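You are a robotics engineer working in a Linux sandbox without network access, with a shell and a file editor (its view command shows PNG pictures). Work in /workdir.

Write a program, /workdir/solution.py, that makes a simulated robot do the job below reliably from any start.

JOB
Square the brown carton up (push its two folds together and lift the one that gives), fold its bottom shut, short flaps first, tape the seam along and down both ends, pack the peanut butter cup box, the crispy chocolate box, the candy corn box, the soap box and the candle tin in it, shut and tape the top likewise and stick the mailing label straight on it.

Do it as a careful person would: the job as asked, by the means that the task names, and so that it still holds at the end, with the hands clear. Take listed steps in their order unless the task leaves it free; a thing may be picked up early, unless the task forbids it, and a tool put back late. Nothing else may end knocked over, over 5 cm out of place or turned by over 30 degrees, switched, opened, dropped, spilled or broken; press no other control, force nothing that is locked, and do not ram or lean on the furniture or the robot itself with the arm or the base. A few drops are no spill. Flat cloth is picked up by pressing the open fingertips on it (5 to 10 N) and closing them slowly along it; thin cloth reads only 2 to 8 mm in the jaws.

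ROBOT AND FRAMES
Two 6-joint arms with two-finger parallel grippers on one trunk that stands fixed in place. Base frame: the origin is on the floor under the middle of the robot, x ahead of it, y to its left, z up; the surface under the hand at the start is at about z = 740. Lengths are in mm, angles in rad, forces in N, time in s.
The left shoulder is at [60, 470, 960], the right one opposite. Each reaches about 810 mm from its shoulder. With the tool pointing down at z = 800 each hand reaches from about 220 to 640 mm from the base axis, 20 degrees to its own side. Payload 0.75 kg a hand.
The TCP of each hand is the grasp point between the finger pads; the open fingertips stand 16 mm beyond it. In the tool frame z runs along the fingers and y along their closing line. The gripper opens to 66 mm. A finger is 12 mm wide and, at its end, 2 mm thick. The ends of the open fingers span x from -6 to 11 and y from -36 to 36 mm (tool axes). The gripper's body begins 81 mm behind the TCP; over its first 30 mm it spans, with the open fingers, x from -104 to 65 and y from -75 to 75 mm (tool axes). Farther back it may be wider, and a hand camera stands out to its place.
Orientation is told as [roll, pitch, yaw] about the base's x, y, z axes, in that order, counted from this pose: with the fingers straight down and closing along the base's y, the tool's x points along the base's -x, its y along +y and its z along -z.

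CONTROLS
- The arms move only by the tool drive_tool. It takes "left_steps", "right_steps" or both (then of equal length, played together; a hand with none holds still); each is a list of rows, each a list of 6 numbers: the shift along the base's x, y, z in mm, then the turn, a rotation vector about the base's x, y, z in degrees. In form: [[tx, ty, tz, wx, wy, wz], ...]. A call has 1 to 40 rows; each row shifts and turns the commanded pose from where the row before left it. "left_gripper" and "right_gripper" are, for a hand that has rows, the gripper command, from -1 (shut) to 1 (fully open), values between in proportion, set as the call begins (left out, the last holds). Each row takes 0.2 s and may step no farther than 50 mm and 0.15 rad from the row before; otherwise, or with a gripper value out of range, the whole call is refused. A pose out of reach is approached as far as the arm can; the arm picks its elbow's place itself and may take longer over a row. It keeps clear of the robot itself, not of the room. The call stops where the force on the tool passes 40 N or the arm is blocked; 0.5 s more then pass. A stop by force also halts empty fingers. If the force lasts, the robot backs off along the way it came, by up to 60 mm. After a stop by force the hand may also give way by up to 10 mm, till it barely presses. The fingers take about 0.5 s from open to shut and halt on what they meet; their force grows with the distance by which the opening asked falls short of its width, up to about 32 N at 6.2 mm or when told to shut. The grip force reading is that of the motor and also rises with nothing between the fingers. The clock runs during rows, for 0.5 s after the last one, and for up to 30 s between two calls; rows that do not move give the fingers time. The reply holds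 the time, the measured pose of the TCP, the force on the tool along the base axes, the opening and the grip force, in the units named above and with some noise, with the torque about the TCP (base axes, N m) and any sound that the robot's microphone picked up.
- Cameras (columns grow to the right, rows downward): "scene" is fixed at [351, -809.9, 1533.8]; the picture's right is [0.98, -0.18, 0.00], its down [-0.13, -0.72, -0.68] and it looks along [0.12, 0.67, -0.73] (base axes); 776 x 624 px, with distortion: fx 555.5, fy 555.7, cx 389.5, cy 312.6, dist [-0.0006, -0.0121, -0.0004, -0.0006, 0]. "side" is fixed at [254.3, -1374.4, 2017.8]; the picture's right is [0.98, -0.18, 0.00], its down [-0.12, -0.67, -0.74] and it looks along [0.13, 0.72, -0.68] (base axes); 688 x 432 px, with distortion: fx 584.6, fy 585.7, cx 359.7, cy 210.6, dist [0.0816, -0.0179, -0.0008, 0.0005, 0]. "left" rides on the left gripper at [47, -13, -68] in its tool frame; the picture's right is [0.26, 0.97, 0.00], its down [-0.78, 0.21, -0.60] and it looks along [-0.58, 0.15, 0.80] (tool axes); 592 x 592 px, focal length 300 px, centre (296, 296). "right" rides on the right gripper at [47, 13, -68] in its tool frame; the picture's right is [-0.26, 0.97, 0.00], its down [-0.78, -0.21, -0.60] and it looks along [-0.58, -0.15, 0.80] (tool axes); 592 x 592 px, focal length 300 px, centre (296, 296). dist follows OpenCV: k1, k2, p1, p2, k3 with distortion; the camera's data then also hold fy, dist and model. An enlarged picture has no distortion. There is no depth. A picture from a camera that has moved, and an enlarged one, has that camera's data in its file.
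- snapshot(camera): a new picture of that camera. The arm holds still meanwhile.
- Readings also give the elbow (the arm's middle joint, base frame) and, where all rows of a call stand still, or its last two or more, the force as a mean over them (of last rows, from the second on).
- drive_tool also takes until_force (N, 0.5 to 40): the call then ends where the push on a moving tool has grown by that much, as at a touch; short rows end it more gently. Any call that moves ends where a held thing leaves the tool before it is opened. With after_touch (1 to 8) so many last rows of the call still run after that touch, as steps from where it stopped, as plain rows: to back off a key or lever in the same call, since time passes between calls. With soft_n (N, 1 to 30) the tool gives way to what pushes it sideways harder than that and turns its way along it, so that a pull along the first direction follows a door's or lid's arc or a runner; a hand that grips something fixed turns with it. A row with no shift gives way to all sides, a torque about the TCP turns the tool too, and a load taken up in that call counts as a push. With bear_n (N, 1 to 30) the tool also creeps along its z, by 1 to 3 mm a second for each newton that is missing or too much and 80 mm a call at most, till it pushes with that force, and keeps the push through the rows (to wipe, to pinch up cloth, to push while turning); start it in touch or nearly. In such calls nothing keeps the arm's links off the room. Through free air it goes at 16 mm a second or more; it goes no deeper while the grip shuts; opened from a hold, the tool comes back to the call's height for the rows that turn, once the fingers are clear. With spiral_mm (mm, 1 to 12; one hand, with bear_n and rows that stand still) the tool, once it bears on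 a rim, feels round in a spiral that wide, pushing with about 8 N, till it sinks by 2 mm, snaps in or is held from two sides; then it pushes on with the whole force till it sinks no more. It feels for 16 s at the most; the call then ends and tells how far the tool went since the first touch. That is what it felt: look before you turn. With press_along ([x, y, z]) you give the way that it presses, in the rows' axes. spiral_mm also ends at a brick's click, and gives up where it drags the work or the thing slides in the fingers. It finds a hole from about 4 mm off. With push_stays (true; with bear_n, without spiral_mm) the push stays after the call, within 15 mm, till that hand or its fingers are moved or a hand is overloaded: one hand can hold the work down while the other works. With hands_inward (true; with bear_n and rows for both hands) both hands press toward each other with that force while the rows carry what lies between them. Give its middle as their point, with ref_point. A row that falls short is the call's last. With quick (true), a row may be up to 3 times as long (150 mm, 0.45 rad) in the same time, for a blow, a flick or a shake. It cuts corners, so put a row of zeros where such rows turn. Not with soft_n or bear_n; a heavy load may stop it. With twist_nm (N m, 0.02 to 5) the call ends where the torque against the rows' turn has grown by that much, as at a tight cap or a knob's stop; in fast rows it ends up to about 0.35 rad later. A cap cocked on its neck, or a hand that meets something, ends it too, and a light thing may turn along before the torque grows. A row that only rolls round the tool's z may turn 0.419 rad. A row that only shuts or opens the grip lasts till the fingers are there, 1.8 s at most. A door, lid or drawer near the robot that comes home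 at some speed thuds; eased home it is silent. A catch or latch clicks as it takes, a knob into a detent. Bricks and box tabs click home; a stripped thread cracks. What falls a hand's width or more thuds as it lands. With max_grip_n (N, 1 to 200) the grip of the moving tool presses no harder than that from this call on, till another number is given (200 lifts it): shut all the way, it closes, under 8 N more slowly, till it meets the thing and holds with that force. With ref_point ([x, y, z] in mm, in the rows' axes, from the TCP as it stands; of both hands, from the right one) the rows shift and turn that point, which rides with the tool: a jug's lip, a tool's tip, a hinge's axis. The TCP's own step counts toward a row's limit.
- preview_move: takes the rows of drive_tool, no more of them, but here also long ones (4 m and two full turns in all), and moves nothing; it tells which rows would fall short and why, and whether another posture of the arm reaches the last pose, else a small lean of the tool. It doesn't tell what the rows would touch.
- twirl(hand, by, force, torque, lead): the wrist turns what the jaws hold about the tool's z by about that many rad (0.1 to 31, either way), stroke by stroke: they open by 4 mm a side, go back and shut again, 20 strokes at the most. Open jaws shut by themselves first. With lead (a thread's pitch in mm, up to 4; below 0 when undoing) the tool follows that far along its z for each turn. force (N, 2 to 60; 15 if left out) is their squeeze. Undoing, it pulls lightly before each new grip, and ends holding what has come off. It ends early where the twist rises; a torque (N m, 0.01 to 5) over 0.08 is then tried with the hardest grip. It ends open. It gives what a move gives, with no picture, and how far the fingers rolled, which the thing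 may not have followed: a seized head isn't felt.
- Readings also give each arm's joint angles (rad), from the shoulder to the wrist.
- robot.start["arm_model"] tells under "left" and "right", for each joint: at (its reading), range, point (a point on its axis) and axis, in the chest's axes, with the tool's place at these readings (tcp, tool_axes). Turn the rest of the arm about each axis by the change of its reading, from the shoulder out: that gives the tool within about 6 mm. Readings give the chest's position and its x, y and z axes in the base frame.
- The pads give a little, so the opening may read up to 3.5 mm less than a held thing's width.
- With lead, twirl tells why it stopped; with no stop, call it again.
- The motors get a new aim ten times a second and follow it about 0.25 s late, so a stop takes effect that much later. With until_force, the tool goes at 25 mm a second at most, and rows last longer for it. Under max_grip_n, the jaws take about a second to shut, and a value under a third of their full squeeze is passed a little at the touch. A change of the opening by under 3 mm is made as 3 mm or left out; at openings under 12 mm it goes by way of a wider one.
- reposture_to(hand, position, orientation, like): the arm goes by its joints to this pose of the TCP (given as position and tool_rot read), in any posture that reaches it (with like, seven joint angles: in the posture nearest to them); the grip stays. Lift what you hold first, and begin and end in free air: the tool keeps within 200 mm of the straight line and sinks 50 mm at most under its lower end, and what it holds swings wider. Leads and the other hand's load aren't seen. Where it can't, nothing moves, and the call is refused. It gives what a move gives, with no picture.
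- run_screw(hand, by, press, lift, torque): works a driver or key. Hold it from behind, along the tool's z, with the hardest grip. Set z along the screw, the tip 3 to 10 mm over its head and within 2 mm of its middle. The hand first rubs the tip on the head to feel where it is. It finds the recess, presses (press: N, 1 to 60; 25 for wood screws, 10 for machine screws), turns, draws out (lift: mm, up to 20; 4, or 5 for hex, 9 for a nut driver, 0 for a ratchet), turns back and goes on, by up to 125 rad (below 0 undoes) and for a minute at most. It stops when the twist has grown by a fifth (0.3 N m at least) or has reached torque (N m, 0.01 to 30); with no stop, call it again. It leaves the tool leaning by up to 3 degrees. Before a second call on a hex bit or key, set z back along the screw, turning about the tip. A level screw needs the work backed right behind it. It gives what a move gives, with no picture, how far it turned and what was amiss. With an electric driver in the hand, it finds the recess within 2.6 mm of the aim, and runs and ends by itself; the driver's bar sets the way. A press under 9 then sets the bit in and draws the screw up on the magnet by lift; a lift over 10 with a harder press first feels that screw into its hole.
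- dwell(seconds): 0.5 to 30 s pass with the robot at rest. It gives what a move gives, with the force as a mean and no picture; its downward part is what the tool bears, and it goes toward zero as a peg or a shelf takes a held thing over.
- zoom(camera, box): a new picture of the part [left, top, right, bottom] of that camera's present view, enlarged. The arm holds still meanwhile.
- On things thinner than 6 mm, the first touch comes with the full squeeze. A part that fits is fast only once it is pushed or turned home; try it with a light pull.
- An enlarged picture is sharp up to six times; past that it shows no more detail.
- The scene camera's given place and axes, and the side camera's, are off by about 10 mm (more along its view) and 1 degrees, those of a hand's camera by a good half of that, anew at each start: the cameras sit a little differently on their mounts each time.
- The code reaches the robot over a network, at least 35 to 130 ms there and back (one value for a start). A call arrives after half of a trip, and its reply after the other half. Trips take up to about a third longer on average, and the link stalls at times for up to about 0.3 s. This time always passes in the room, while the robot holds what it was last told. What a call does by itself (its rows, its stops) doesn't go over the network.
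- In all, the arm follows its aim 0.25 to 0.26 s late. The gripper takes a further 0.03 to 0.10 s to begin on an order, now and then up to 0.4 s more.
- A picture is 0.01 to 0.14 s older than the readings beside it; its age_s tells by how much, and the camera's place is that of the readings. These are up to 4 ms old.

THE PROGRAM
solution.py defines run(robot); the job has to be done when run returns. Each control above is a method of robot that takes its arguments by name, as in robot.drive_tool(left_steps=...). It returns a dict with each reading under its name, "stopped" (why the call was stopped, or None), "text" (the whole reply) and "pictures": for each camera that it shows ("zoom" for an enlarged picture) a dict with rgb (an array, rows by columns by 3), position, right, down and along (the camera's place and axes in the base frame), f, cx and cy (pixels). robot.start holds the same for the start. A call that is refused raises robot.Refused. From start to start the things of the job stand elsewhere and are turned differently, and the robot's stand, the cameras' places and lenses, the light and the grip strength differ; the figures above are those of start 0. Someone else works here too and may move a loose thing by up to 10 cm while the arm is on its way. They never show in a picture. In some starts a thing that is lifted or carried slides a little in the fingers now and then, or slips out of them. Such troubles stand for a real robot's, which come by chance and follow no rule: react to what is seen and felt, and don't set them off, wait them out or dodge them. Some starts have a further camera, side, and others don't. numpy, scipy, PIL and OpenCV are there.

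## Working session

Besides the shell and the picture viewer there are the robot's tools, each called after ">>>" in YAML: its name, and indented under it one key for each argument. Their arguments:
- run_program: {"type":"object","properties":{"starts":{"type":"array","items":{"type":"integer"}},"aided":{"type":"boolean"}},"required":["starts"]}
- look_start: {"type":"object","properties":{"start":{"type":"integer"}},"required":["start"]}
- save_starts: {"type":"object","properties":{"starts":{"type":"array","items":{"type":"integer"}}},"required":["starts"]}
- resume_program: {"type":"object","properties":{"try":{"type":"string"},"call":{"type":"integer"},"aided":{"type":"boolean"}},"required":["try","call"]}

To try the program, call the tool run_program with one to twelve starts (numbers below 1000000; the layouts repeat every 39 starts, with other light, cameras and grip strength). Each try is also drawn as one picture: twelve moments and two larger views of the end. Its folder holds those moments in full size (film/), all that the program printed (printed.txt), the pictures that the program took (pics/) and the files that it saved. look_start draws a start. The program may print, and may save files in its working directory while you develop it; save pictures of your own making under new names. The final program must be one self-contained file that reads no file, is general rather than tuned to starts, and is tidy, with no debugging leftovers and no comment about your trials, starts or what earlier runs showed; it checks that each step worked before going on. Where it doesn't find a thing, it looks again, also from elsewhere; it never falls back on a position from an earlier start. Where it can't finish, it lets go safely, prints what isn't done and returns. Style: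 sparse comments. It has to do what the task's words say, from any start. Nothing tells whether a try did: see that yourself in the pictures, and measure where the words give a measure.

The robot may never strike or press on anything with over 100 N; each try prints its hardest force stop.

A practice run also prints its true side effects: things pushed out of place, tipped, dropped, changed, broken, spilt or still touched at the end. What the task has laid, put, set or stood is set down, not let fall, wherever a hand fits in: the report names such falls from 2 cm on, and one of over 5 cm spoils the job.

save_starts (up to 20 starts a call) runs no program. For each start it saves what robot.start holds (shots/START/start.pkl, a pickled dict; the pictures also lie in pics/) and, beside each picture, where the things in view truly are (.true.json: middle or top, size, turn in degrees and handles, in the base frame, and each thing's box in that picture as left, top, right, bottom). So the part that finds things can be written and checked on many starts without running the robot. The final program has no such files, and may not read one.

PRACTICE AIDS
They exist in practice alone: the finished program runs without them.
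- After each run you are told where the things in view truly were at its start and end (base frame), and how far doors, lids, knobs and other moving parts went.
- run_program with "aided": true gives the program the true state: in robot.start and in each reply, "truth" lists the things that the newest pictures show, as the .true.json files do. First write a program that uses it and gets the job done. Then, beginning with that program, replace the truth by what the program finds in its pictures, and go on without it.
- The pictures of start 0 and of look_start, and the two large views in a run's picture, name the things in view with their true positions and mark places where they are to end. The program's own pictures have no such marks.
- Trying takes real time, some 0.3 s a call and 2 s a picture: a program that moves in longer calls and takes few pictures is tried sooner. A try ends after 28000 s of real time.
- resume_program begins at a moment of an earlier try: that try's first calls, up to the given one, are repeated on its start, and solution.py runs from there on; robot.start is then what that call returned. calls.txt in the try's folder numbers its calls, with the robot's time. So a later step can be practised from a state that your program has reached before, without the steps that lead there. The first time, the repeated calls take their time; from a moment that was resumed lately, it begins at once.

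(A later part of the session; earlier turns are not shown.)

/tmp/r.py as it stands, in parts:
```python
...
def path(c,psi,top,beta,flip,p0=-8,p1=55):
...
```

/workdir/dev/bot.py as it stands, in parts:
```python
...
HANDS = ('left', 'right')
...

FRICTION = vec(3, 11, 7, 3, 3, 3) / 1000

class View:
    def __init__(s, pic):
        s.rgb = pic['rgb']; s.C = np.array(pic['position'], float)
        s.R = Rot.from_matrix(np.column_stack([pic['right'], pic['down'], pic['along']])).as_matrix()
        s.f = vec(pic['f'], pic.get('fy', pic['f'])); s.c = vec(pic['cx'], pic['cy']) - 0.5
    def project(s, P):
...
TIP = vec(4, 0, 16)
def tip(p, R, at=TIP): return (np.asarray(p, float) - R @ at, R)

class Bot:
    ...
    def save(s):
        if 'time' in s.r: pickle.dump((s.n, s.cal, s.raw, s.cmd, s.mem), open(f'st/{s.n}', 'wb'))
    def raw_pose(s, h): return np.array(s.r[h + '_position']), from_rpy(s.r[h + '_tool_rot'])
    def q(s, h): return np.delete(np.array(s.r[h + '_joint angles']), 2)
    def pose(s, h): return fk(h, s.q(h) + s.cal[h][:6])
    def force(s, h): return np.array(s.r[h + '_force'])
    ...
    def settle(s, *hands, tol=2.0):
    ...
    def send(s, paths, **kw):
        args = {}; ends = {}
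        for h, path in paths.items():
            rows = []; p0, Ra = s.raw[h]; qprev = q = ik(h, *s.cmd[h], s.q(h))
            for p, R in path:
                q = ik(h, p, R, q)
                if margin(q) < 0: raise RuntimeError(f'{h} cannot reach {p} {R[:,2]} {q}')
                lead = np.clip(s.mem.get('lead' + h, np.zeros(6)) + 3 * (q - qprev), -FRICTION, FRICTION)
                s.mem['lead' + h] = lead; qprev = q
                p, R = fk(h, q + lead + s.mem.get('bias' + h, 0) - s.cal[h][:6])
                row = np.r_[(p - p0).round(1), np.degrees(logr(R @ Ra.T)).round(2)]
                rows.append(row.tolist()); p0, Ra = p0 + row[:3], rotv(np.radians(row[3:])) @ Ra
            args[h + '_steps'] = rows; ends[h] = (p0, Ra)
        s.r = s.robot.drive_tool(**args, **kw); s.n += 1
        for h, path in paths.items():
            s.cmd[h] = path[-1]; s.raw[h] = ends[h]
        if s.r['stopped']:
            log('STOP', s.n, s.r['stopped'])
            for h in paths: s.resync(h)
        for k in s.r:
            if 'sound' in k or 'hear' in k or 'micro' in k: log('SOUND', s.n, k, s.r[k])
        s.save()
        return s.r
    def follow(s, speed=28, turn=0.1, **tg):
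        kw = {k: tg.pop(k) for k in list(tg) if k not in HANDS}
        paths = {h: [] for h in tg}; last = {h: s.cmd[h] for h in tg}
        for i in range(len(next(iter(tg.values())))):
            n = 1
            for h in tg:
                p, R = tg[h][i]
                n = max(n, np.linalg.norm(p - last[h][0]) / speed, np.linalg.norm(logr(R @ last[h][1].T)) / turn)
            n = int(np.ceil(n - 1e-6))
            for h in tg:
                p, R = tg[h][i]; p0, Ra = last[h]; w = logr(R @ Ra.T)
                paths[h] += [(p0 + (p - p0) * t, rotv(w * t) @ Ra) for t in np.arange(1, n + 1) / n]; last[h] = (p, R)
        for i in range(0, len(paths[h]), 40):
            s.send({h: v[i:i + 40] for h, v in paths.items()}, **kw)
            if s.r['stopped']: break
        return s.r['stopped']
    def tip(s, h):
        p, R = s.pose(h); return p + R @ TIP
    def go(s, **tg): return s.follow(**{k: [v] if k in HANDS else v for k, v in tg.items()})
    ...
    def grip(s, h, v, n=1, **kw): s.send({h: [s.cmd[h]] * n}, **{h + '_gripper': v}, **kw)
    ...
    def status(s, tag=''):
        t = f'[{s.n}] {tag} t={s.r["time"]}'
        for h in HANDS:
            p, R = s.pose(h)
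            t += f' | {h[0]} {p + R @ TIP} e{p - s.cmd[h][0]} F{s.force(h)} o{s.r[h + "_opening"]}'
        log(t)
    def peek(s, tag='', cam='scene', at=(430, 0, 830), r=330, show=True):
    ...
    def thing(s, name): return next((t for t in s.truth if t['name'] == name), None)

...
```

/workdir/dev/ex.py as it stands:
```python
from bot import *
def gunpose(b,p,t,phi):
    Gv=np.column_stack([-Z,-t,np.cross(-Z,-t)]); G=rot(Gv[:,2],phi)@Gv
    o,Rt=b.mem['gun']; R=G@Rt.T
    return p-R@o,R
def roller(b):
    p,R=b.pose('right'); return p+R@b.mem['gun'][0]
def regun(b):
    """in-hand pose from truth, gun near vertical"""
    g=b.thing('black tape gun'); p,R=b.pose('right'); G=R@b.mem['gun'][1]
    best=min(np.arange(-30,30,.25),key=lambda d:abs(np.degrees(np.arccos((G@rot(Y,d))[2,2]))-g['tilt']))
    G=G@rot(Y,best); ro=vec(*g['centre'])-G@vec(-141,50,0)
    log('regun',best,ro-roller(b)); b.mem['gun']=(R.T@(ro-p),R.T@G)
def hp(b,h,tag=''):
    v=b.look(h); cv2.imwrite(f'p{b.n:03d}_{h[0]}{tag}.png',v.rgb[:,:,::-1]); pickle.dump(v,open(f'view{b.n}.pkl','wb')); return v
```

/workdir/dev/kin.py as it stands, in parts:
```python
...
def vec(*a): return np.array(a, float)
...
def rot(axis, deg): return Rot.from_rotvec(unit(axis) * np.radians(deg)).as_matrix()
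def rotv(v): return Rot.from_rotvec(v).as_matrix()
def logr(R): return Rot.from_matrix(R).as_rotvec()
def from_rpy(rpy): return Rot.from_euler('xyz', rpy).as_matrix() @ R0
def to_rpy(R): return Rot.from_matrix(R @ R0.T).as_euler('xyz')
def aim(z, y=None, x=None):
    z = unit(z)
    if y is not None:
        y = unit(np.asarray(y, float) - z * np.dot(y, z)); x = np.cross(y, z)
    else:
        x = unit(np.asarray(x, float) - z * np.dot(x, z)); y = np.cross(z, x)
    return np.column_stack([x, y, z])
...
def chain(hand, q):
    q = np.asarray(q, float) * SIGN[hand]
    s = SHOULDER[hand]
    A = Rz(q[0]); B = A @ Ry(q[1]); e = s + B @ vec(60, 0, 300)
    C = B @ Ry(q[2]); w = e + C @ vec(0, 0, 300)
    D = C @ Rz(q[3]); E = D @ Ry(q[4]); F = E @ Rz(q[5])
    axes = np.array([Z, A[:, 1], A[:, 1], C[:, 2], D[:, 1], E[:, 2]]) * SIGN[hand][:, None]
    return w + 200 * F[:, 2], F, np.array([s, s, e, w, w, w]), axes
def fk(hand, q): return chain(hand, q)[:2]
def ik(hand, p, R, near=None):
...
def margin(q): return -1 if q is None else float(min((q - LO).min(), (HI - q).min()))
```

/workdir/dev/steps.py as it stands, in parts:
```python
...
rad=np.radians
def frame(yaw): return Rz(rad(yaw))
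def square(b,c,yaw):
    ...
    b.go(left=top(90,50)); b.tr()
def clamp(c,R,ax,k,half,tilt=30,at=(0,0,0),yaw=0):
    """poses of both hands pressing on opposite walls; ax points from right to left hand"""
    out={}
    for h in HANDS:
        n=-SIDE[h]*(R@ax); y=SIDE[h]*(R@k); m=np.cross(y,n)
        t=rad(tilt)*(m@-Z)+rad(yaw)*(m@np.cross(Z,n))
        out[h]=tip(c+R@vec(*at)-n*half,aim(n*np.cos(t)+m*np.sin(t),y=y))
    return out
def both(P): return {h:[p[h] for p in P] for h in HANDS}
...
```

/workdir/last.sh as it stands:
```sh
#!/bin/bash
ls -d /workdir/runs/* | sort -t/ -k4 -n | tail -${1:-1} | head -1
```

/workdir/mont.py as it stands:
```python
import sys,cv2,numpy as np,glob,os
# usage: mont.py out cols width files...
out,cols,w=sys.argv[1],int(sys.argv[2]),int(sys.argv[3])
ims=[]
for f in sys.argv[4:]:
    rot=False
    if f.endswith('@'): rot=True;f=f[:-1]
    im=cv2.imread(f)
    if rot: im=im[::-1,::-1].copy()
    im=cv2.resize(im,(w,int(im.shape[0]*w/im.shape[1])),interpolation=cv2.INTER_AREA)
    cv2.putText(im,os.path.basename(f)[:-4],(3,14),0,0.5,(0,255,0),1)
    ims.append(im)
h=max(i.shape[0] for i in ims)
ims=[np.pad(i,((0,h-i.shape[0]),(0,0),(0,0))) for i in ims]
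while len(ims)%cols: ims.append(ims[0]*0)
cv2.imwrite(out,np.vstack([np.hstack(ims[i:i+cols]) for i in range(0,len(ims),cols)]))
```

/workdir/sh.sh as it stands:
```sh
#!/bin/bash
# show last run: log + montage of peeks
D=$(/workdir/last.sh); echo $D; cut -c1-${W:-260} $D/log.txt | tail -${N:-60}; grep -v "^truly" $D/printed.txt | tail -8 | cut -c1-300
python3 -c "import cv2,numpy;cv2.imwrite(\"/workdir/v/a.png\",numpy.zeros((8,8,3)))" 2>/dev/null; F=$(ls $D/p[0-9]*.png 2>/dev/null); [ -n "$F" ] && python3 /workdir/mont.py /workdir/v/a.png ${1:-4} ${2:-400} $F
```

>>> resume_program:
  try: "007_start16"
  call: 19
  aided: true

```text
start 16: the program crashed; ended at 69 s after 24 calls; force stops 0; side effects: none; picture: runs/019_start16/film.png
truly, at the start (base frame, mm): brown carton middle [439.0, 75.0, 742.0], turned -90.0 degrees; peanut butter cup box middle [611.0, 437.0, 760.0], turned -6.0 degrees; brown carton inside top [394.0, 75.0, 828.0], turned -90.0 degrees; crispy chocolate box middle [601.0, 345.0, 759.0], turned -4.0 degrees; candy corn box middle [477.0, 452.0, 761.0], turned -9.0 degrees; soap box middle [472.0, 359.0, 761.0], turned -6.0 degrees; candle tin middle [384.0, 408.0, 764.0], turned -96.0 degrees; mailing label middle [464.0, -469.0, 821.0], turned -90.0 degrees; brown carton back bottom flap middle [345.0, -95.0, 752.0], turned to 0.0 degrees (shut 90.0, open 0.0); brown carton front bottom flap middle [345.0, 75.0, 742.0], turned to 0.0 degrees (shut 90.0, open 0.0); brown carton left bottom flap middle [349.0, 110.0, 749.0], turned to 0.0 degrees (shut 90.0, open 0.0); brown carton back wall middle [439.0, -95.0, 752.0], turned to 178.0 degrees (shut 90.0, open 0.0); brown carton right bottom flap middle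 [349.0, -130.0, 745.0], turned to -0.0 degrees (shut 90.0, open 0.0); brown carton left wall middle [439.0, 110.0, 749.0], turned to 2.0 degrees (shut 90.0, open 0.0); brown carton right wall middle [439.0, -130.0, 745.0], turned to 2.0 degrees (shut 90.0, open 0.0); brown carton back top flap middle [533.0, -95.0, 752.0], turned to 0.0 degrees (shut 90.0, open 0.0)
truly, at the end (base frame, mm): brown carton middle [458.0, 72.0, 742.0], turned -88.0 degrees; peanut butter cup box middle [611.0, 437.0, 760.0], turned -6.0 degrees; brown carton inside top [413.0, 70.0, 828.0], turned -88.0 degrees; crispy chocolate box middle [601.0, 345.0, 759.0], turned -4.0 degrees; candy corn box middle [477.0, 452.0, 761.0], turned -9.0 degrees; soap box middle [472.0, 359.0, 761.0], turned -6.0 degrees; candle tin middle [384.0, 408.0, 764.0], turned -96.0 degrees; mailing label middle [464.0, -469.0, 821.0], turned -90.0 degrees; brown carton right wall middle [462.0, -44.0, 829.0], turned to 93.9 degrees (shut 90.0, open 0.0); brown carton left wall middle [454.0, 199.0, 828.0], turned to 93.9 degrees (shut 90.0, open 0.0); brown carton right bottom flap middle [372.0, -47.0, 828.0], turned to -0.0 degrees (shut 90.0, open 0.0); brown carton left top flap middle [544.0, 202.0, 828.0], turned to -0.0 degrees (shut 90.0, open 0.0); brown carton right top flap middle [551.0, -41.0, 828.0], turned to -0.0 degrees (shut 90.0, open 0.0); brown carton left bottom flap middle [364.0, 196.0, 828.0], turned to -0.0 degrees (shut 90.0, open 0.0); brown carton back wall middle [457.0, 83.0, 915.0], turned to 86.1 degrees (shut 90.0, open 0.0); brown carton back top flap middle [551.0, 86.0, 915.0], turned to 0.0 degrees (shut 90.0, open 0.0)
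truly, parts that move: brown carton back bottom flap turns from 90 (shut) to 0 (open) degrees: 0 at the start, 0 to 0 on the way, 0 at the end; brown carton front bottom flap turns from 90 (shut) to 0 (open) degrees: 0 at the start, 0 to 0 on the way, 0 at the end; brown carton left bottom flap turns from 90 (shut) to 0 (open) degrees: 0 at the start, 0 to 0 on the way, -0 at the end; brown carton back wall turns from 90 (shut) to 0 (open) degrees: 178 at the start, 45 to 178 on the way, 86.1 at the end; brown carton right bottom flap turns from 90 (shut) to 0 (open) degrees: -0 at the start, -0 to -0 on the way, -0 at the end; brown carton left wall turns from 90 (shut) to 0 (open) degrees: 2 at the start, 2 to 135 on the way, 93.9 at the end; brown carton right wall turns from 90 (shut) to 0 (open) degrees: 2 at the start, 2 to 135 on the way, 93.9 at the end; brown carton back top flap turns from 90 (shut) to 0 (open) degrees: 0 at the start, 0 to 0 on the way, 0 at the end
Traceback (most recent call last):
  File "solution.py", line 12, in run
    b.go(**P,left_gripper=.5,right_gripper=.5)
    ~~~~^^^^^^^^^^^^^^^^^^^^^^^^^^^^^^^^^^^^^^
  File "/workdir/dev/bot.py", line 108, in go
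    def go(s, **tg): return s.follow(**{k: [v] if k in HANDS else v for k, v in tg.items()})
                            ~~~~~~~~^^^^^^^^^^^^^^^^^^^^^^^^^^^^^^^^^^^^^^^^^^^^^^^^^^^^^^^^
  File "/workdir/dev/bot.py", line 103, in follow
    s.send({h: v[i:i + 40] for h, v in paths.items()}, **kw)
    ~~~~~~^^^^^^^^^^^^^^^^^^^^^^^^^^^^^^^^^^^^^^^^^^^^^^^^^^
  File "/workdir/dev/bot.py", line 73, in send
    if margin(q) < 0: raise RuntimeError(f'{h} cannot reach {p} {R[:,2]} {q}')
                      ^^^^^^^^^^^^^^^^^^^^^^^^^^^^^^^^^^^^^^^^^^^^^^^^^^^^^^^^
RuntimeError: left cannot reach [455.5 266.8 925.8] [ 0.2 -0.7 -0.7] [ 0.2  0.2  2.   1.   0.9 -3.2]
```

```bash
cd /workdir; ./sh.sh 3 500
```

```text
/workdir/runs/019_start16
[19] resumed t=23.4 | l [376.6 327.9 979.9] e[ 0.9 -2.1 -4.2] F[ 4.8 -0.9  0.8] o66.0 | r [ 376.6 -326.5  987.7] e[0.8 3.3 3.7] F[3.1 1.2 0.7] o66.0
[25] pushed t=34.4 | l [441.5 199.6 743. ] e[2.4 6.6 1.1] F[-4.9  8.7  4.5] o66.0 | r [ 444.4 -217.9  742.8] e[  5.6 -17.7  -2.2] F[-3.9 -9.9  2. ] o66.0
[26] 84 t=39.3 | l [448.  206.5 742.6] e[ 8.6 13.4  0.7] F[-2.   8.5  4.9] o66.0 | r [450.2 -74.8 906.8] e[11.2 -6.4  5.3] F[-3.2 -4.5  7.6] o66.0
      C [449.0, 78.0, 742.0] y-89.0 t0, back B=0, back T=0, back wall=99, left B=0, left wall=81, right B=-0, right T=-0, right wall=81
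[29] top t=45.5 | l [435.9   6.3 917.7] e[-3.1 -6.2 12.6] F[-2.6  4.2 11.8] o66.0 | r [450.7 -73.9 907.4] e[11.6 -5.5  6. ] F[-4.2 -9.8 10.8] o66.0
      C [449.0, 78.0, 742.0] y-89.0 t0, back B=0, back T=0, back wall=99, left B=0, left wall=81, right B=-0, right T=-0, right wall=81
      C [450.0, 78.0, 742.0] y-89.0 t0, back B=0, back T=0, back wall=100, left B=0, left wall=80, right B=-0, right T=-0, right wall=80
[33] 135 t=50.1 | l [439.8 150.3 870.3] e[  0.7 -11.5  13.7] F[ 2.2 -3.4 10.7] o66.0 | r [ 443.2 -129.5  926.9] e[ 4.5 -0.9 -4.5] F[ 3.9  1.9 -0.5] o66.0
      C [458.0, 73.0, 742.0] y-88.0 t0, back B=0, back T=0, back wall=45, left B=0, left T=0, left wall=135, right B=-0, right wall=135
      C [458.0, 73.0, 742.0] y-88.0 t0, back B=0, back T=0, back wall=45, left B=-0, left T=-0, left wall=135, right B=-0, right wall=135
[38] 90 t=64.8 | l [441.4  37.5 920.6] e[ 2.1 -2.1  7.4] F[-2.8  2.1  4. ] o66.0 | r [ 442.2 -129.8  928.3] e[ 3.4 -1.2 -3. ] F[ 2.3  2.3 -1.3] o66.0
      C [458.0, 71.0, 742.0] y-88.0 t0, back B=0, back T=0, back wall=86, left B=-0, left wall=94, right B=-0, right T=-0, right wall=94
      C [458.0, 72.0, 742.0] y-88.0 t0, back B=0, back T=0, back wall=86, left B=-0, left wall=94, right B=-0, right T=-0, right wall=94
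      C [458.0, 72.0, 742.0] y-88.0 t0, back B=0, back T=0, back wall=86, left B=-0, left wall=94, right B=-0, right T=-0, right wall=94
[458.  72. 828.] [[-0.  0.  1.]
 [ 1.  0.  0.]
 [ 0.  1. -0.]]
{'left': array([0.1, 0.5, 2. , 1.3, 1.1, 0.7]), 'right': array([0.4, 0.7, 1.7, 1.4, 1. , 0.9])}
                            ~~~~~~~~^^^^^^^^^^^^^^^^^^^^^^^^^^^^^^^^^^^^^^^^^^^^^^^^^^^^^^^^
  File "/workdir/dev/bot.py", line 103, in follow
    s.send({h: v[i:i + 40] for h, v in paths.items()}, **kw)
    ~~~~~~^^^^^^^^^^^^^^^^^^^^^^^^^^^^^^^^^^^^^^^^^^^^^^^^^^
  File "/workdir/dev/bot.py", line 73, in send
    if margin(q) < 0: raise RuntimeError(f'{h} cannot reach {p} {R[:,2]} {q}')
                      ^^^^^^^^^^^^^^^^^^^^^^^^^^^^^^^^^^^^^^^^^^^^^^^^^^^^^^^^
RuntimeError: left cannot reach [455.5 266.8 925.8] [ 0.2 -0.7 -0.7] [ 0.2  0.2  2.   1.   0.9 -3.2]
```

View /workdir/v/a.png

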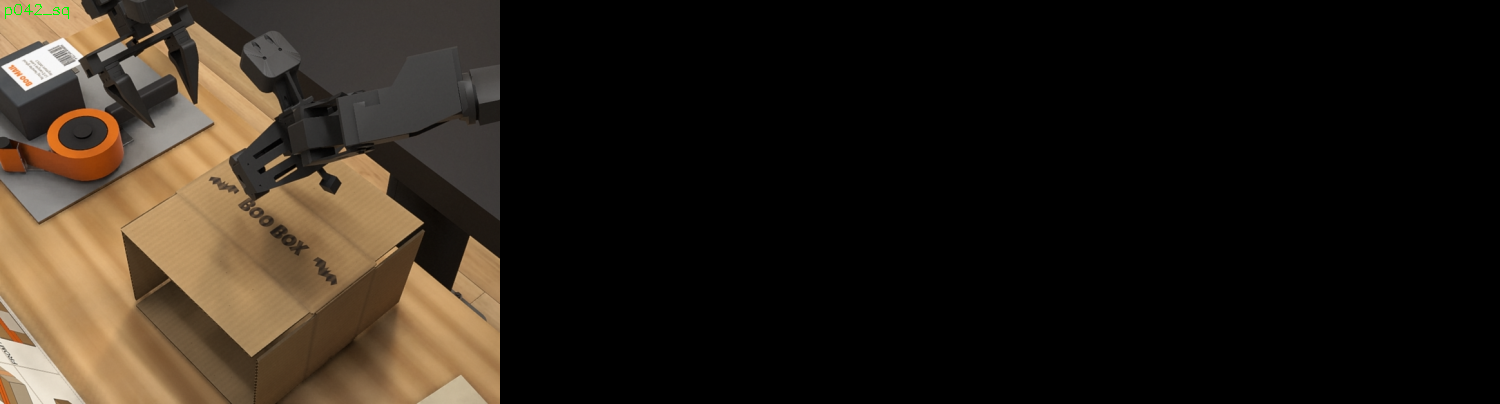

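```bash
cd /workdir
cat > dev/mock.py <<'E'
"""dry run of solution.py: kinematics only"""
import sys,os,re,runpy,pickle; sys.path.insert(0,'/workdir/dev'); os.makedirs('/tmp/m',exist_ok=True); os.chdir('/tmp/m'); open('log.txt','w')
from bot import *
import bot
src=open('/workdir/solution.py').read(); m=re.search(r"Bot\(robot,'(\w+)',(\d+)\)",src)
st=pickle.load(open(f'/workdir/runs/{m[1]}/st/{m[2]}','rb'))
class Mock:
    def __init__(s):
        s.t=0; s.cmd=dict(st[2]); s.q={h:st[4].get('q'+h) for h in HANDS}
        for h in HANDS:
            if s.q[h] is None: s.q[h]=ik(h,*s.cmd[h])
        s.start=s.reply(); s.o={}
    def reply(s):
        r=dict(time=round(s.t,1),stopped=None,text='')
        for h in HANDS:
            p,R=s.cmd[h]; r.update({h+'_position':p,h+'_tool_rot':to_rpy(R),h+'_joint angles':np.insert(s.q[h],2,0),h+'_force':[0,0,0],h+'_ft_torque':[0,0,0],h+'_opening':22})
        return r
    def drive_tool(s,**k):
        out=''
        for h in HANDS:
            Q=[s.q[h]]
            for r in k.get(h+'_steps',[]):
                assert np.linalg.norm(r[:3])<=50 and np.linalg.norm(r[3:])<=8.59,r
                p,R=s.cmd[h]; s.cmd[h]=(p+r[:3],rotv(np.radians(r[3:]))@R); s.q[h]=ik(h,*s.cmd[h],s.q[h]); Q.append(s.q[h]); n=len(Q)
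            if len(Q)>1:
                Q=np.array(Q); d=np.abs(np.diff(Q,axis=0)).max(); mg=min(margin(q) for q in Q)
                if d>0.25 or mg<0.15 or '-v' in sys.argv: out+=f' {h} step {d:.2f} margin {mg:.2f} q {Q[-1].round(2).tolist()}'
        s.t+=n*.2+.5
        if out: print('  call',B.n+1,out)
        return s.reply()
    def reposture_to(s,hand,position,orientation,like):
        s.cmd[hand]=(vec(*position),from_rpy(orientation)); s.q[hand]=ik(hand,*s.cmd[hand],np.delete(like,2)); return s.reply()
def nop(s,*a,**k): s.n+=1; s.truth=None
Bot.peek=Bot.tr=nop
Bot.settle=lambda *a,**k:None
init=Bot.__init__
def i2(s,*a):
    global B; B=s; init(s,*a)
Bot.__init__=i2
import ex
def hp(b,*a,**k): b.n+=1
ex.hp=hp; ex.regun=lambda b:None
r=Mock(); runpy.run_path('/workdir/solution.py')['run'](r); print('mock ok',round(r.t))
E
python3 - <<'E'
s=open('/workdir/dev/bot.py').read()
s=s.replace("""        if 'time' in s.r: pickle""","""        for h in HANDS: s.mem['q' + h] = s.q(h)
        if 'time' in s.r: pickle""")
open('/workdir/dev/bot.py','w').write(s)
E
cat > solution.py <<'E'
import sys; sys.path.insert(0,'/workdir/dev')
from steps import *
def run(robot):
    b=Bot(robot,'019_start16',40)
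    c=vec(458,77,828); u=frame(2)@Y; R=np.column_stack([u,Z,np.cross(u,Z)])
    k=Z
    b.go(left=tip(c+vec(0,190,130),b.cmd['left'][1]))
    for half in (175,135):
        b.go(**clamp(c,R,X,k,half,at=(0,15,0)),left_gripper=.5,right_gripper=.5)
    b.settle(*HANDS,tol=3)
    b.go(**clamp(c,R,X,k,115,at=(0,15,0)),speed=5); b.status('clamp'); b.peek('clamp')
    c1=vec(420,0,877); P=[]
    for f in np.linspace(0,1,19)[1:]:
        a=f*90; z=max(c[2],740+88*np.cos(rad(a))+137*np.sin(rad(a)))+14*min(1,f*6)
        p=c+(c1-c)*f; p[2]=z
        P.append(clamp(p,rot(u,a)@R,X,k,115,at=(0,15,0)))
    b.follow(**both(P[:9])); b.status('half'); b.peek('half')
    b.follow(**both(P[9:])); b.status('turned'); b.peek('turned')
    R1=rot(u,90)@R
    b.go(**clamp(c1,R1,X,k,115,at=(0,15,0)),speed=4); b.status('down')
    b.go(**clamp(c1,R1,X,k,170,at=(0,15,0)),speed=10); b.peek('free')
E
ls runs/019_start16/st; python3 dev/mock.py -v
```

```text
20
21
22
23
24
25
26
27
29
31
33
35
36
38
40
43
  call 41  left step 0.09 margin 0.79 q [0.17, 0.2, 1.74, 0.77, 1.15, -1.71]
  call 42  left step 0.14 margin 0.67 q [0.09, 0.51, 1.96, 1.33, 1.08, -2.39] right step 0.13 margin 0.55 q [0.44, 0.68, 1.66, 1.35, 0.92, -2.13]
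  call 43  left step 0.06 margin 0.67 q [0.19, 0.53, 1.92, 1.4, 1.01, -2.35] right step 0.05 margin 0.51 q [0.53, 0.72, 1.57, 1.37, 0.87, -2.06]
  call 44  left step 0.01 margin 0.68 q [0.24, 0.54, 1.9, 1.42, 0.98, -2.33] right step 0.01 margin 0.48 q [0.56, 0.74, 1.52, 1.36, 0.84, -2.02]
  call 46  left step 0.16 margin 0.63 q [0.26, 0.6, 1.65, 1.4, 1.37, -1.42] right step 0.14 margin 0.48 q [0.42, 0.75, 1.42, 1.36, 1.33, -1.25]
  call 48  left step 0.07 margin 0.52 q [0.37, 0.7, 1.91, 1.94, 1.35, -1.07] right step 0.05 margin 0.47 q [0.36, 0.76, 1.82, 1.78, 1.37, -0.97]
  call 50  left step 0.01 margin 0.48 q [0.37, 0.74, 1.89, 1.94, 1.36, -1.11] right step 0.01 margin 0.43 q [0.36, 0.79, 1.79, 1.79, 1.38, -1.0]
  call 51  left step 0.03 margin 0.48 q [0.23, 0.69, 1.98, 1.82, 1.44, -1.14] right step 0.03 margin 0.43 q [0.23, 0.75, 1.87, 1.67, 1.46, -1.02]
mock ok 15
```

```bash
cd /workdir; cat >> dev/steps.py <<'E'
def short_arc(c,F,hz,a0,a1,step=8):
    P=[]
    for a in np.linspace(a0,a1,max(2,int(abs(a1-a0)/step)+1)):
        r=np.interp(a,[0,90,135],[55,55,50]); t=rad(a); tau=rad(np.interp(a,[0,70,120],[45,40,22])); o={}
        for h in HANDS:
            s=SIDE[h]; p=vec(0,s*(121.5-r*np.sin(t)+5*np.cos(t)),hz+r*np.cos(t)+3*np.sin(t))
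            o[h]=tip(vec(*c[:2],0)+F@p,F@aim(vec(0,-s*np.sin(tau),-np.cos(tau)),y=s*X))
        P.append(o)
    return both(P)
E
cat >> solution.py <<'E'
    t=b.thing('brown carton') if b.truth else None
    F=frame(2); A=lambda *a,**k: short_arc(c1,F,924,*a,**k)
    b.follow(**A(-40,-20),left_gripper=-.3,right_gripper=-.3); b.settle(*HANDS,tol=3)
    b.follow(**A(-20,90)); b.status('90'); b.peek('s90')
    b.follow(**A(90,140)); b.status('140'); b.peek('s140')
    b.follow(**A(140,40)); b.tr()
    b.follow(**A(40,140)); b.grip('left',-.3,40); b.tr()
    b.follow(**A(140,40)); b.peek('rest')
E
python3 dev/mock.py
```

```text
mock ok 44
```

>>> resume_program:
  try: "019_start16"
  call: 40
  aided: true

```text
start 16: the program ran to its end; ended at 115 s after 27 calls; force stops 0; side effects: none; picture: runs/020_start16/film.png
truly, at the start (base frame, mm): brown carton middle [439.0, 75.0, 742.0], turned -90.0 degrees; peanut butter cup box middle [611.0, 437.0, 760.0], turned -6.0 degrees; brown carton inside top [394.0, 75.0, 828.0], turned -90.0 degrees; crispy chocolate box middle [601.0, 345.0, 759.0], turned -4.0 degrees; candy corn box middle [477.0, 452.0, 761.0], turned -9.0 degrees; soap box middle [472.0, 359.0, 761.0], turned -6.0 degrees; candle tin middle [384.0, 408.0, 764.0], turned -96.0 degrees; mailing label middle [464.0, -469.0, 821.0], turned -90.0 degrees; brown carton back bottom flap middle [345.0, -95.0, 752.0], turned to 0.0 degrees (shut 90.0, open 0.0); brown carton front bottom flap middle [345.0, 75.0, 742.0], turned to 0.0 degrees (shut 90.0, open 0.0); brown carton left bottom flap middle [349.0, 110.0, 749.0], turned to 0.0 degrees (shut 90.0, open 0.0); brown carton back wall middle [439.0, -95.0, 752.0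], turned to 178.0 degrees (shut 90.0, open 0.0); brown carton right bottom flap middle [349.0, -130.0, 745.0], turned to -0.0 degrees (shut 90.0, open 0.0); brown carton left wall middle [439.0, 110.0, 749.0], turned to 2.0 degrees (shut 90.0, open 0.0); brown carton right wall middle [439.0, -130.0, 745.0], turned to 2.0 degrees (shut 90.0, open 0.0); brown carton back top flap middle [533.0, -95.0, 752.0], turned to 0.0 degrees (shut 90.0, open 0.0)
truly, at the end (base frame, mm): brown carton middle [417.0, 112.0, 742.0], turned -89.0 degrees; peanut butter cup box middle [611.0, 437.0, 760.0], turned -6.0 degrees; brown carton inside top [373.0, 111.0, 828.0], turned -89.0 degrees; crispy chocolate box middle [601.0, 345.0, 759.0], turned -4.0 degrees; candy corn box middle [477.0, 452.0, 761.0], turned -9.0 degrees; soap box middle [472.0, 359.0, 761.0], turned -6.0 degrees; candle tin middle [384.0, 408.0, 764.0], turned -96.0 degrees; mailing label middle [464.0, -469.0, 821.0], turned -90.0 degrees; brown carton back wall middle [419.0, 1.0, 874.0], turned to 130.7 degrees (shut 90.0, open 0.0); brown carton back top flap middle [513.0, 2.0, 874.0], turned to 0.0 degrees (shut 90.0, open 0.0); brown carton back bottom flap middle [325.0, 0.0, 874.0], turned to 0.0 degrees (shut 90.0, open 0.0); brown carton right wall middle [420.0, -65.0, 807.0], turned to 49.3 degrees (shut 90.0, open 0.0); brown carton left wall middle [417.0, 178.0, 809.0], turned to 49.3 degrees (shut 90.0, open 0.0); brown carton right top flap middle [509.0, -64.0, 807.0], turned to -0.0 degrees (shut 90.0, open 0.0); brown carton right bottom flap middle [330.0, -66.0, 807.0], turned to -0.0 degrees (shut 90.0, open 0.0); brown carton left top flap middle [507.0, 179.0, 809.0], turned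 to -0.0 degrees (shut 90.0, open 0.0)
truly, parts that move: brown carton back bottom flap turns from 90 (shut) to 0 (open) degrees: 0 at the start, 0 to 0 on the way, 0 at the end; brown carton front bottom flap turns from 90 (shut) to 0 (open) degrees: 0 at the start, 0 to 0 on the way, 0 at the end; brown carton left bottom flap turns from 90 (shut) to 0 (open) degrees: 0 at the start, 0 to 0 on the way, -0 at the end; brown carton back wall turns from 90 (shut) to 0 (open) degrees: 178 at the start, 45 to 178 on the way, 130.7 at the end; brown carton right bottom flap turns from 90 (shut) to 0 (open) degrees: -0 at the start, -0 to -0 on the way, -0 at the end; brown carton left wall turns from 90 (shut) to 0 (open) degrees: 2 at the start, 2 to 135 on the way, 49.3 at the end; brown carton right wall turns from 90 (shut) to 0 (open) degrees: 2 at the start, 2 to 135 on the way, 49.3 at the end; brown carton back top flap turns from 90 (shut) to 0 (open) degrees: 0 at the start, 0 to 0 on the way, 0 at the end
```

```bash
cd /workdir; ./sh.sh 4 420
```

```text
/workdir/runs/020_start16
[40] resumed t=66.1 | l [436.2  36.9 964.9] e[-2.7 -2.9 -2.2] F[ 0.7  0.8 -2.8] o66.0 | r [ 442.2 -129.8  929.3] e[ 3.4 -1.2 -2. ] F[ 1.   0.4 -1.3] o66.0
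[46] clamp t=75.0 | l [459.4 203.9 840.5] e[ 5.2 11.9 -2.4] F[-3.5  6.5  0.5] o50.0 | r [471.1 -48.6 843.6] e[  8.8 -10.6   0.7] F[-3.7 -7.9  1.2] o50.0
      C [458.0, 72.0, 742.0] y-88.0 t0, back T=0, back wall=88, left B=-0, left T=-0, left wall=92, right B=-0, right T=-0, right wall=92
[48] half t=77.9 | l [455.5 164.2 921.7] e[ 9.4 10.6 -1.9] F[-3.3  5.1  1.1] o50.0 | r [465.5 -83.4 925.5] e[11.3 -7.8  1.6] F[-0.1 -3.8  0.2] o50.0
      C [456.0, 67.0, 743.0] y-89.0 t1, back T=0, back wall=100, left B=-0, left T=-0, left wall=80, right B=-0, right T=-0, right wall=80
[50] turned t=80.6 | l [439.8 122.3 891.6] e[8.2 6.9 0.9] F[1.4 2.9 2.8] o49.5 | r [ 449.9 -123.3  888.5] e[ 9.8 -9.1 -2.4] F[ 2.6 -3.3 -0.4] o50.2
      C [424.0, 99.0, 742.0] y-89.0 t0, back T=0, back wall=130, left B=-0, left T=-0, left wall=50, right B=-0, right T=-0, right wall=50
[52] down t=82.3 | l [437.2 119.  876.8] e[5.7 3.7 0. ] F[-2.5  2.9  4.1] o49.8 | r [ 449.2 -122.3  877.4] e[ 9.1 -8.2  0.5] F[-2.2 -3.7  0.7] o50.2
      C [417.0, 112.0, 742.0] y-89.0 t0, front T=0, left B=-0, left T=-0, left wall=49, right B=-0, right T=-0, right wall=49
[57] 90 t=93.4 | l [418.6  65.  928.8] e[ 0.8 -1.2  1.7] F[-4.2  4.  -0.2] o23.0 | r [421.  -62.8 931. ] e[-1.2  3.4  3.9] F[-4.4 -4.3 -1.9] o23.0
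      C [417.0, 112.0, 742.0] y-89.0 t0, back B=0, back T=0, back wall=131, left B=-0, left wall=49, right B=-0, right T=-0, right wall=49
[59] 140 t=95.6 | l [418.2  85.3 886.7] e[ 1.2  0.1 -1. ] F[ 5.3 -3.9 -0.2] o23.0 | r [420.8 -80.7 889.7] e[-2.   4.4  2. ] F[ 4.9  4.3 -0.5] o23.0
      C [417.0, 112.0, 742.0] y-89.0 t0, back B=0, back T=0, back wall=131, left B=-0, left wall=49, right B=-0, right T=-0, right wall=49
      C [417.0, 112.0, 742.0] y-89.0 t0, back B=0, back T=0, back wall=131, left B=-0, left wall=49, right B=-0, right T=-0, right wall=49
      C [417.0, 112.0, 742.0] y-89.0 t0, back B=0, back T=0, back wall=131, left B=-0, left wall=49, right B=-0, right T=-0, right wall=49
      C [417.0, 112.0, 742.0] y-89.0 t0, back B=0, back T=0, back wall=131, left T=-0, left wall=49, right B=-0, right T=-0, right wall=49
```

View /workdir/v/a.png

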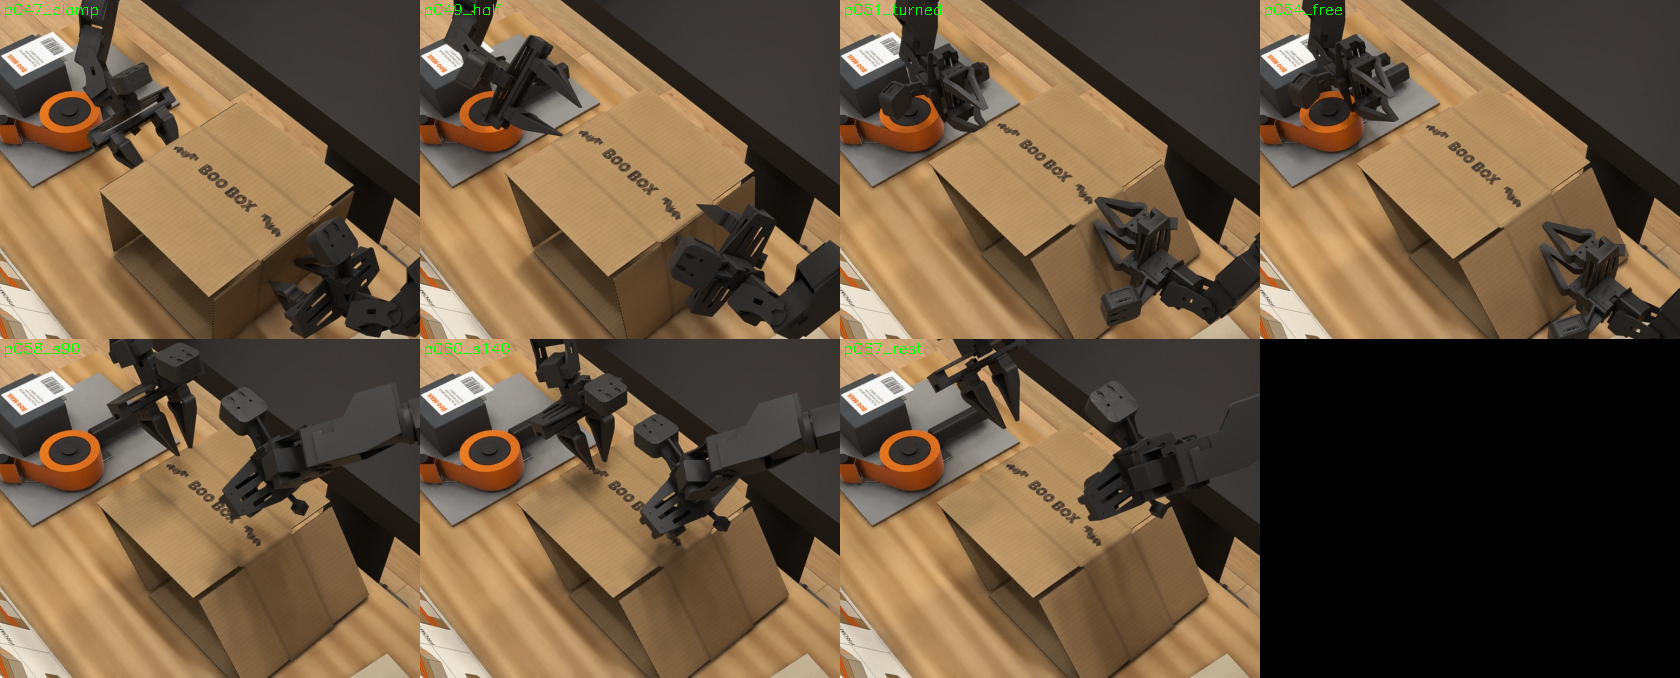

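```bash
cd /workdir
python3 - <<'E'
s=open('/workdir/dev/bot.py').read()
s=s.replace("FRICTION = vec(3, 11, 7, 3, 3, 3) / 1000\n","""FRICTION = vec(3, 11, 7, 3, 3, 3) / 1000
STIFFNESS = vec(43, 265, 227, 10.4, 37.1, 10.4) * 1000
def push(pose): return pose[2] if len(pose) > 2 else np.zeros(3)
def give(h, q, F, at):
    p, R, P, A = chain(h, q)
    return np.cross(A, p + R @ at - P) @ F / STIFFNESS
""")
s=s.replace("def tip(p, R, at=TIP): return (np.asarray(p, float) - R @ at, R)","def tip(p, R, F=np.zeros(3), at=TIP): return (np.asarray(p, float) - R @ at, R, np.asarray(F, float))")
s=s.replace("*s.cmd[h]","*s.cmd[h][:2]")
s=s.replace("""            for p, R in path:
                q = ik(h, p, R, q)""","""            for pose in path:
                p, R = pose[:2]
                q = ik(h, p, R, q)""")
s=s.replace("""                p, R = fk(h, q + lead +""","""                extra = give(h, q, push(pose), s.mem.get('point' + h, TIP))
                if s.mem.get('load' + h): extra += give(h, q, s.mem['load' + h][0] * Z, s.mem['load' + h][1])
                p, R = fk(h, q + extra + lead +""")
s=s.replace("""                p, R = tg[h][i]
""","""                p, R = tg[h][i][:2]
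                n = max(n, np.linalg.norm(push(tg[h][i]) - push(last[h])) / 1.5)
""")
s=s.replace("""                p, R = tg[h][i]; p0, Ra = last[h]; w = logr(R @ Ra.T)
                paths[h] += [(p0 + (p - p0) * t, rotv(w * t) @ Ra) for t in np.arange(1, n + 1) / n]; last[h] = (p, R)""","""                p, R = tg[h][i][:2]; p0, Ra = last[h][:2]; w = logr(R @ Ra.T); F0, F = push(last[h]), push(tg[h][i])
                paths[h] += [(p0 + (p - p0) * t, rotv(w * t) @ Ra, F0 + (F - F0) * t) for t in np.arange(1, n + 1) / n]; last[h] = (p, R, F)""")
s=s.replace("""        s.save()
        return s.r""","""        s.save()
        with open('stiff.pkl', 'ab') as f:
            for h in HANDS: pickle.dump((h, s.q(h), ik(h, *s.raw[h], s.q(h)), s.force(h), s.r[h + '_ft_torque']), f)
        return s.r""")
open('/workdir/dev/bot.py','w').write(s)
s=open('/workdir/dev/steps.py').read()
s=s.replace("at=(0,0,0),yaw=0):","at=(0,0,0),yaw=0,force=0):").replace("aim(n*np.cos(t)+m*np.sin(t),y=y))","aim(n*np.cos(t)+m*np.sin(t),y=y),n*force)")
open('/workdir/dev/steps.py','w').write(s)
s=open('/workdir/solution.py').read()
s=s.replace("115,at=(0,15,0)","124,at=(0,15,0),force=7").replace("vec(458,77,828)","vec(458,77,828)")
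open('/workdir/solution.py','w').write(s)
E
python3 dev/mock.py
```

```text
mock ok 44
```

>>> resume_program:
  try: "019_start16"
  call: 40
  aided: true

```text
start 16: the program ran to its end; ended at 114 s after 27 calls; force stops 0; side effects: none; picture: runs/021_start16/film.png
truly, at the start (base frame, mm): brown carton middle [439.0, 75.0, 742.0], turned -90.0 degrees; peanut butter cup box middle [611.0, 437.0, 760.0], turned -6.0 degrees; brown carton inside top [394.0, 75.0, 828.0], turned -90.0 degrees; crispy chocolate box middle [601.0, 345.0, 759.0], turned -4.0 degrees; candy corn box middle [477.0, 452.0, 761.0], turned -9.0 degrees; soap box middle [472.0, 359.0, 761.0], turned -6.0 degrees; candle tin middle [384.0, 408.0, 764.0], turned -96.0 degrees; mailing label middle [464.0, -469.0, 821.0], turned -90.0 degrees; brown carton back bottom flap middle [345.0, -95.0, 752.0], turned to 0.0 degrees (shut 90.0, open 0.0); brown carton front bottom flap middle [345.0, 75.0, 742.0], turned to 0.0 degrees (shut 90.0, open 0.0); brown carton left bottom flap middle [349.0, 110.0, 749.0], turned to 0.0 degrees (shut 90.0, open 0.0); brown carton back wall middle [439.0, -95.0, 752.0], turned to 178.0 degrees (shut 90.0, open 0.0); brown carton right bottom flap middle [349.0, -130.0, 745.0], turned to -0.0 degrees (shut 90.0, open 0.0); brown carton left wall middle [439.0, 110.0, 749.0], turned to 2.0 degrees (shut 90.0, open 0.0); brown carton right wall middle [439.0, -130.0, 745.0], turned to 2.0 degrees (shut 90.0, open 0.0); brown carton back top flap middle [533.0, -95.0, 752.0], turned to 0.0 degrees (shut 90.0, open 0.0)
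truly, at the end (base frame, mm): brown carton middle [397.0, 137.0, 742.0], turned -89.0 degrees; peanut butter cup box middle [611.0, 437.0, 760.0], turned -6.0 degrees; brown carton inside top [352.0, 136.0, 828.0], turned -89.0 degrees; crispy chocolate box middle [601.0, 345.0, 759.0], turned -4.0 degrees; candy corn box middle [477.0, 452.0, 761.0], turned -9.0 degrees; soap box middle [472.0, 359.0, 761.0], turned -6.0 degrees; candle tin middle [384.0, 408.0, 764.0], turned -96.0 degrees; mailing label middle [464.0, -469.0, 821.0], turned -90.0 degrees; brown carton back wall middle [400.0, 11.0, 859.0], turned to 138.2 degrees (shut 90.0, open 0.0); brown carton back top flap middle [493.0, 13.0, 859.0], turned to 0.0 degrees (shut 90.0, open 0.0); brown carton back bottom flap middle [306.0, 8.0, 859.0], turned to 0.0 degrees (shut 90.0, open 0.0); brown carton right wall middle [401.0, -48.0, 799.0], turned to 41.8 degrees (shut 90.0, open 0.0); brown carton right top flap middle [491.0, -45.0, 799.0], turned to -0.1 degrees (shut 90.0, open 0.0); brown carton left wall middle [395.0, 195.0, 802.0], turned to 41.8 degrees (shut 90.0, open 0.0); brown carton left top flap middle [485.0, 197.0, 802.0], turned to -0.0 degrees (shut 90.0, open 0.0); brown carton right bottom flap middle [311.0, -50.0, 799.0], turned to -0.1 degrees (shut 90.0, open 0.0)
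truly, parts that move: brown carton back bottom flap turns from 90 (shut) to 0 (open) degrees: 0 at the start, 0 to 0 on the way, 0 at the end; brown carton front bottom flap turns from 90 (shut) to 0 (open) degrees: 0 at the start, 0 to 0 on the way, 0 at the end; brown carton left bottom flap turns from 90 (shut) to 0 (open) degrees: 0 at the start, 0 to 0 on the way, -0 at the end; brown carton back wall turns from 90 (shut) to 0 (open) degrees: 178 at the start, 86.1 to 178 on the way, 138.2 at the end; brown carton right bottom flap turns from 90 (shut) to 0 (open) degrees: -0 at the start, -0.1 to -0 on the way, -0.1 at the end; brown carton left wall turns from 90 (shut) to 0 (open) degrees: 2 at the start, 2 to 93.9 on the way, 41.8 at the end; brown carton right wall turns from 90 (shut) to 0 (open) degrees: 2 at the start, 2 to 93.9 on the way, 41.8 at the end; brown carton back top flap turns from 90 (shut) to 0 (open) degrees: 0 at the start, 0 to 0 on the way, 0 at the end
```

```bash
cd /workdir; ./sh.sh 4 420
```

```text
/workdir/runs/021_start16
[40] resumed t=66.1 | l [436.2  36.9 964.9] e[-2.7 -2.9 -2.2] F[ 0.7  0.8 -2.8] o66.0 | r [ 442.2 -129.8  929.3] e[ 3.4 -1.2 -2. ] F[ 1.   0.4 -1.3] o66.0
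[46] clamp t=74.7 | l [459.  203.1 846.8] e[5.  2.4 3.6] F[-3.3 17.   0.1] o50.0 | r [465.4 -48.1 848.9] e[ 2.8 -1.4  5.7] F[ -3.  -18.3   1.7] o50.0
      C [458.0, 71.0, 742.0] y-88.0 t0, back B=0, back T=0, back wall=88, left B=-0, left T=-0, left wall=92, right B=-0, right T=-0, right wall=92
[48] half t=77.6 | l [457.2 166.4 928.3] e[11.1  4.1  4.2] F[-3.7 13.5  0.1] o50.2 | r [461.2 -79.7 933.1] e[6.7 4.8 8.7] F[  0.9 -11.6   0.6] o50.0
      C [452.0, 49.0, 745.0] y-89.0 t1, back B=0, back T=0, back wall=94, left B=-0, left T=-0, left wall=86, right B=-0, right T=-0, right wall=86
[50] turned t=80.3 | l [424.1 114.3 891.7] e[ -6.6 -10.2   0.9] F[0.1 7.4 1.2] o50.0 | r [ 436.1 -115.4  892. ] e[-3.7  7.9  1.1] F[ 1.8 -7.2  0.7] o50.0
      C [399.0, 112.0, 755.0] y-89.0 t6, back T=0, back wall=142, front T=0, left B=-0, left T=-0, left wall=38, right B=-0, right T=-0, right wall=38
[52] down t=82.0 | l [414.5 103.8 877.9] e[-15.7 -20.8   1.1] F[-2.9  2.6  3.7] o49.8 | r [ 426.1 -105.8  879.9] e[-13.2  17.6   3. ] F[-2.2 -3.4  0.8] o50.2
      C [397.0, 137.0, 742.0] y-89.0 t0, back wall=138, front T=0, left B=-0, left T=-0, left wall=42, right T=-0, right wall=42
[57] 90 t=92.8 | l [418.5  65.  930. ] e[ 0.8 -1.2  2.9] F[-3.4  3.8 -0.2] o23.0 | r [421.4 -63.5 930.5] e[-0.9  2.8  3.5] F[-4.4 -3.4 -0.9] o23.0
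      C [397.0, 137.0, 742.0] y-89.0 t0, back B=0, back T=0, back wall=138, left T=-0, left wall=42, right B=-0, right T=-0, right wall=42
[59] 140 t=95.1 | l [419.   85.  888.3] e[ 1.9 -0.2  0.6] F[ 4.2 -3.6  0.5] o23.0 | r [421.6 -82.5 888.6] e[-1.2  2.8  1. ] F[ 5.   3.6 -0.8] o23.0
      C [397.0, 137.0, 742.0] y-89.0 t0, back B=0, back T=0, back wall=138, left T=-0, left wall=42, right B=-0, right T=-0, right wall=42
      C [397.0, 137.0, 742.0] y-89.0 t0, back B=0, back T=0, back wall=138, left T=-0, left wall=42, right B=-0, right T=-0, right wall=42
      C [397.0, 137.0, 742.0] y-89.0 t0, back B=0, back T=0, back wall=138, left T=-0, left wall=42, right B=-0, right T=-0, right wall=42
      C [397.0, 137.0, 742.0] y-89.0 t0, back B=0, back T=0, back wall=138, left T=-0, left wall=42, right B=-0, right T=-0, right wall=42
```

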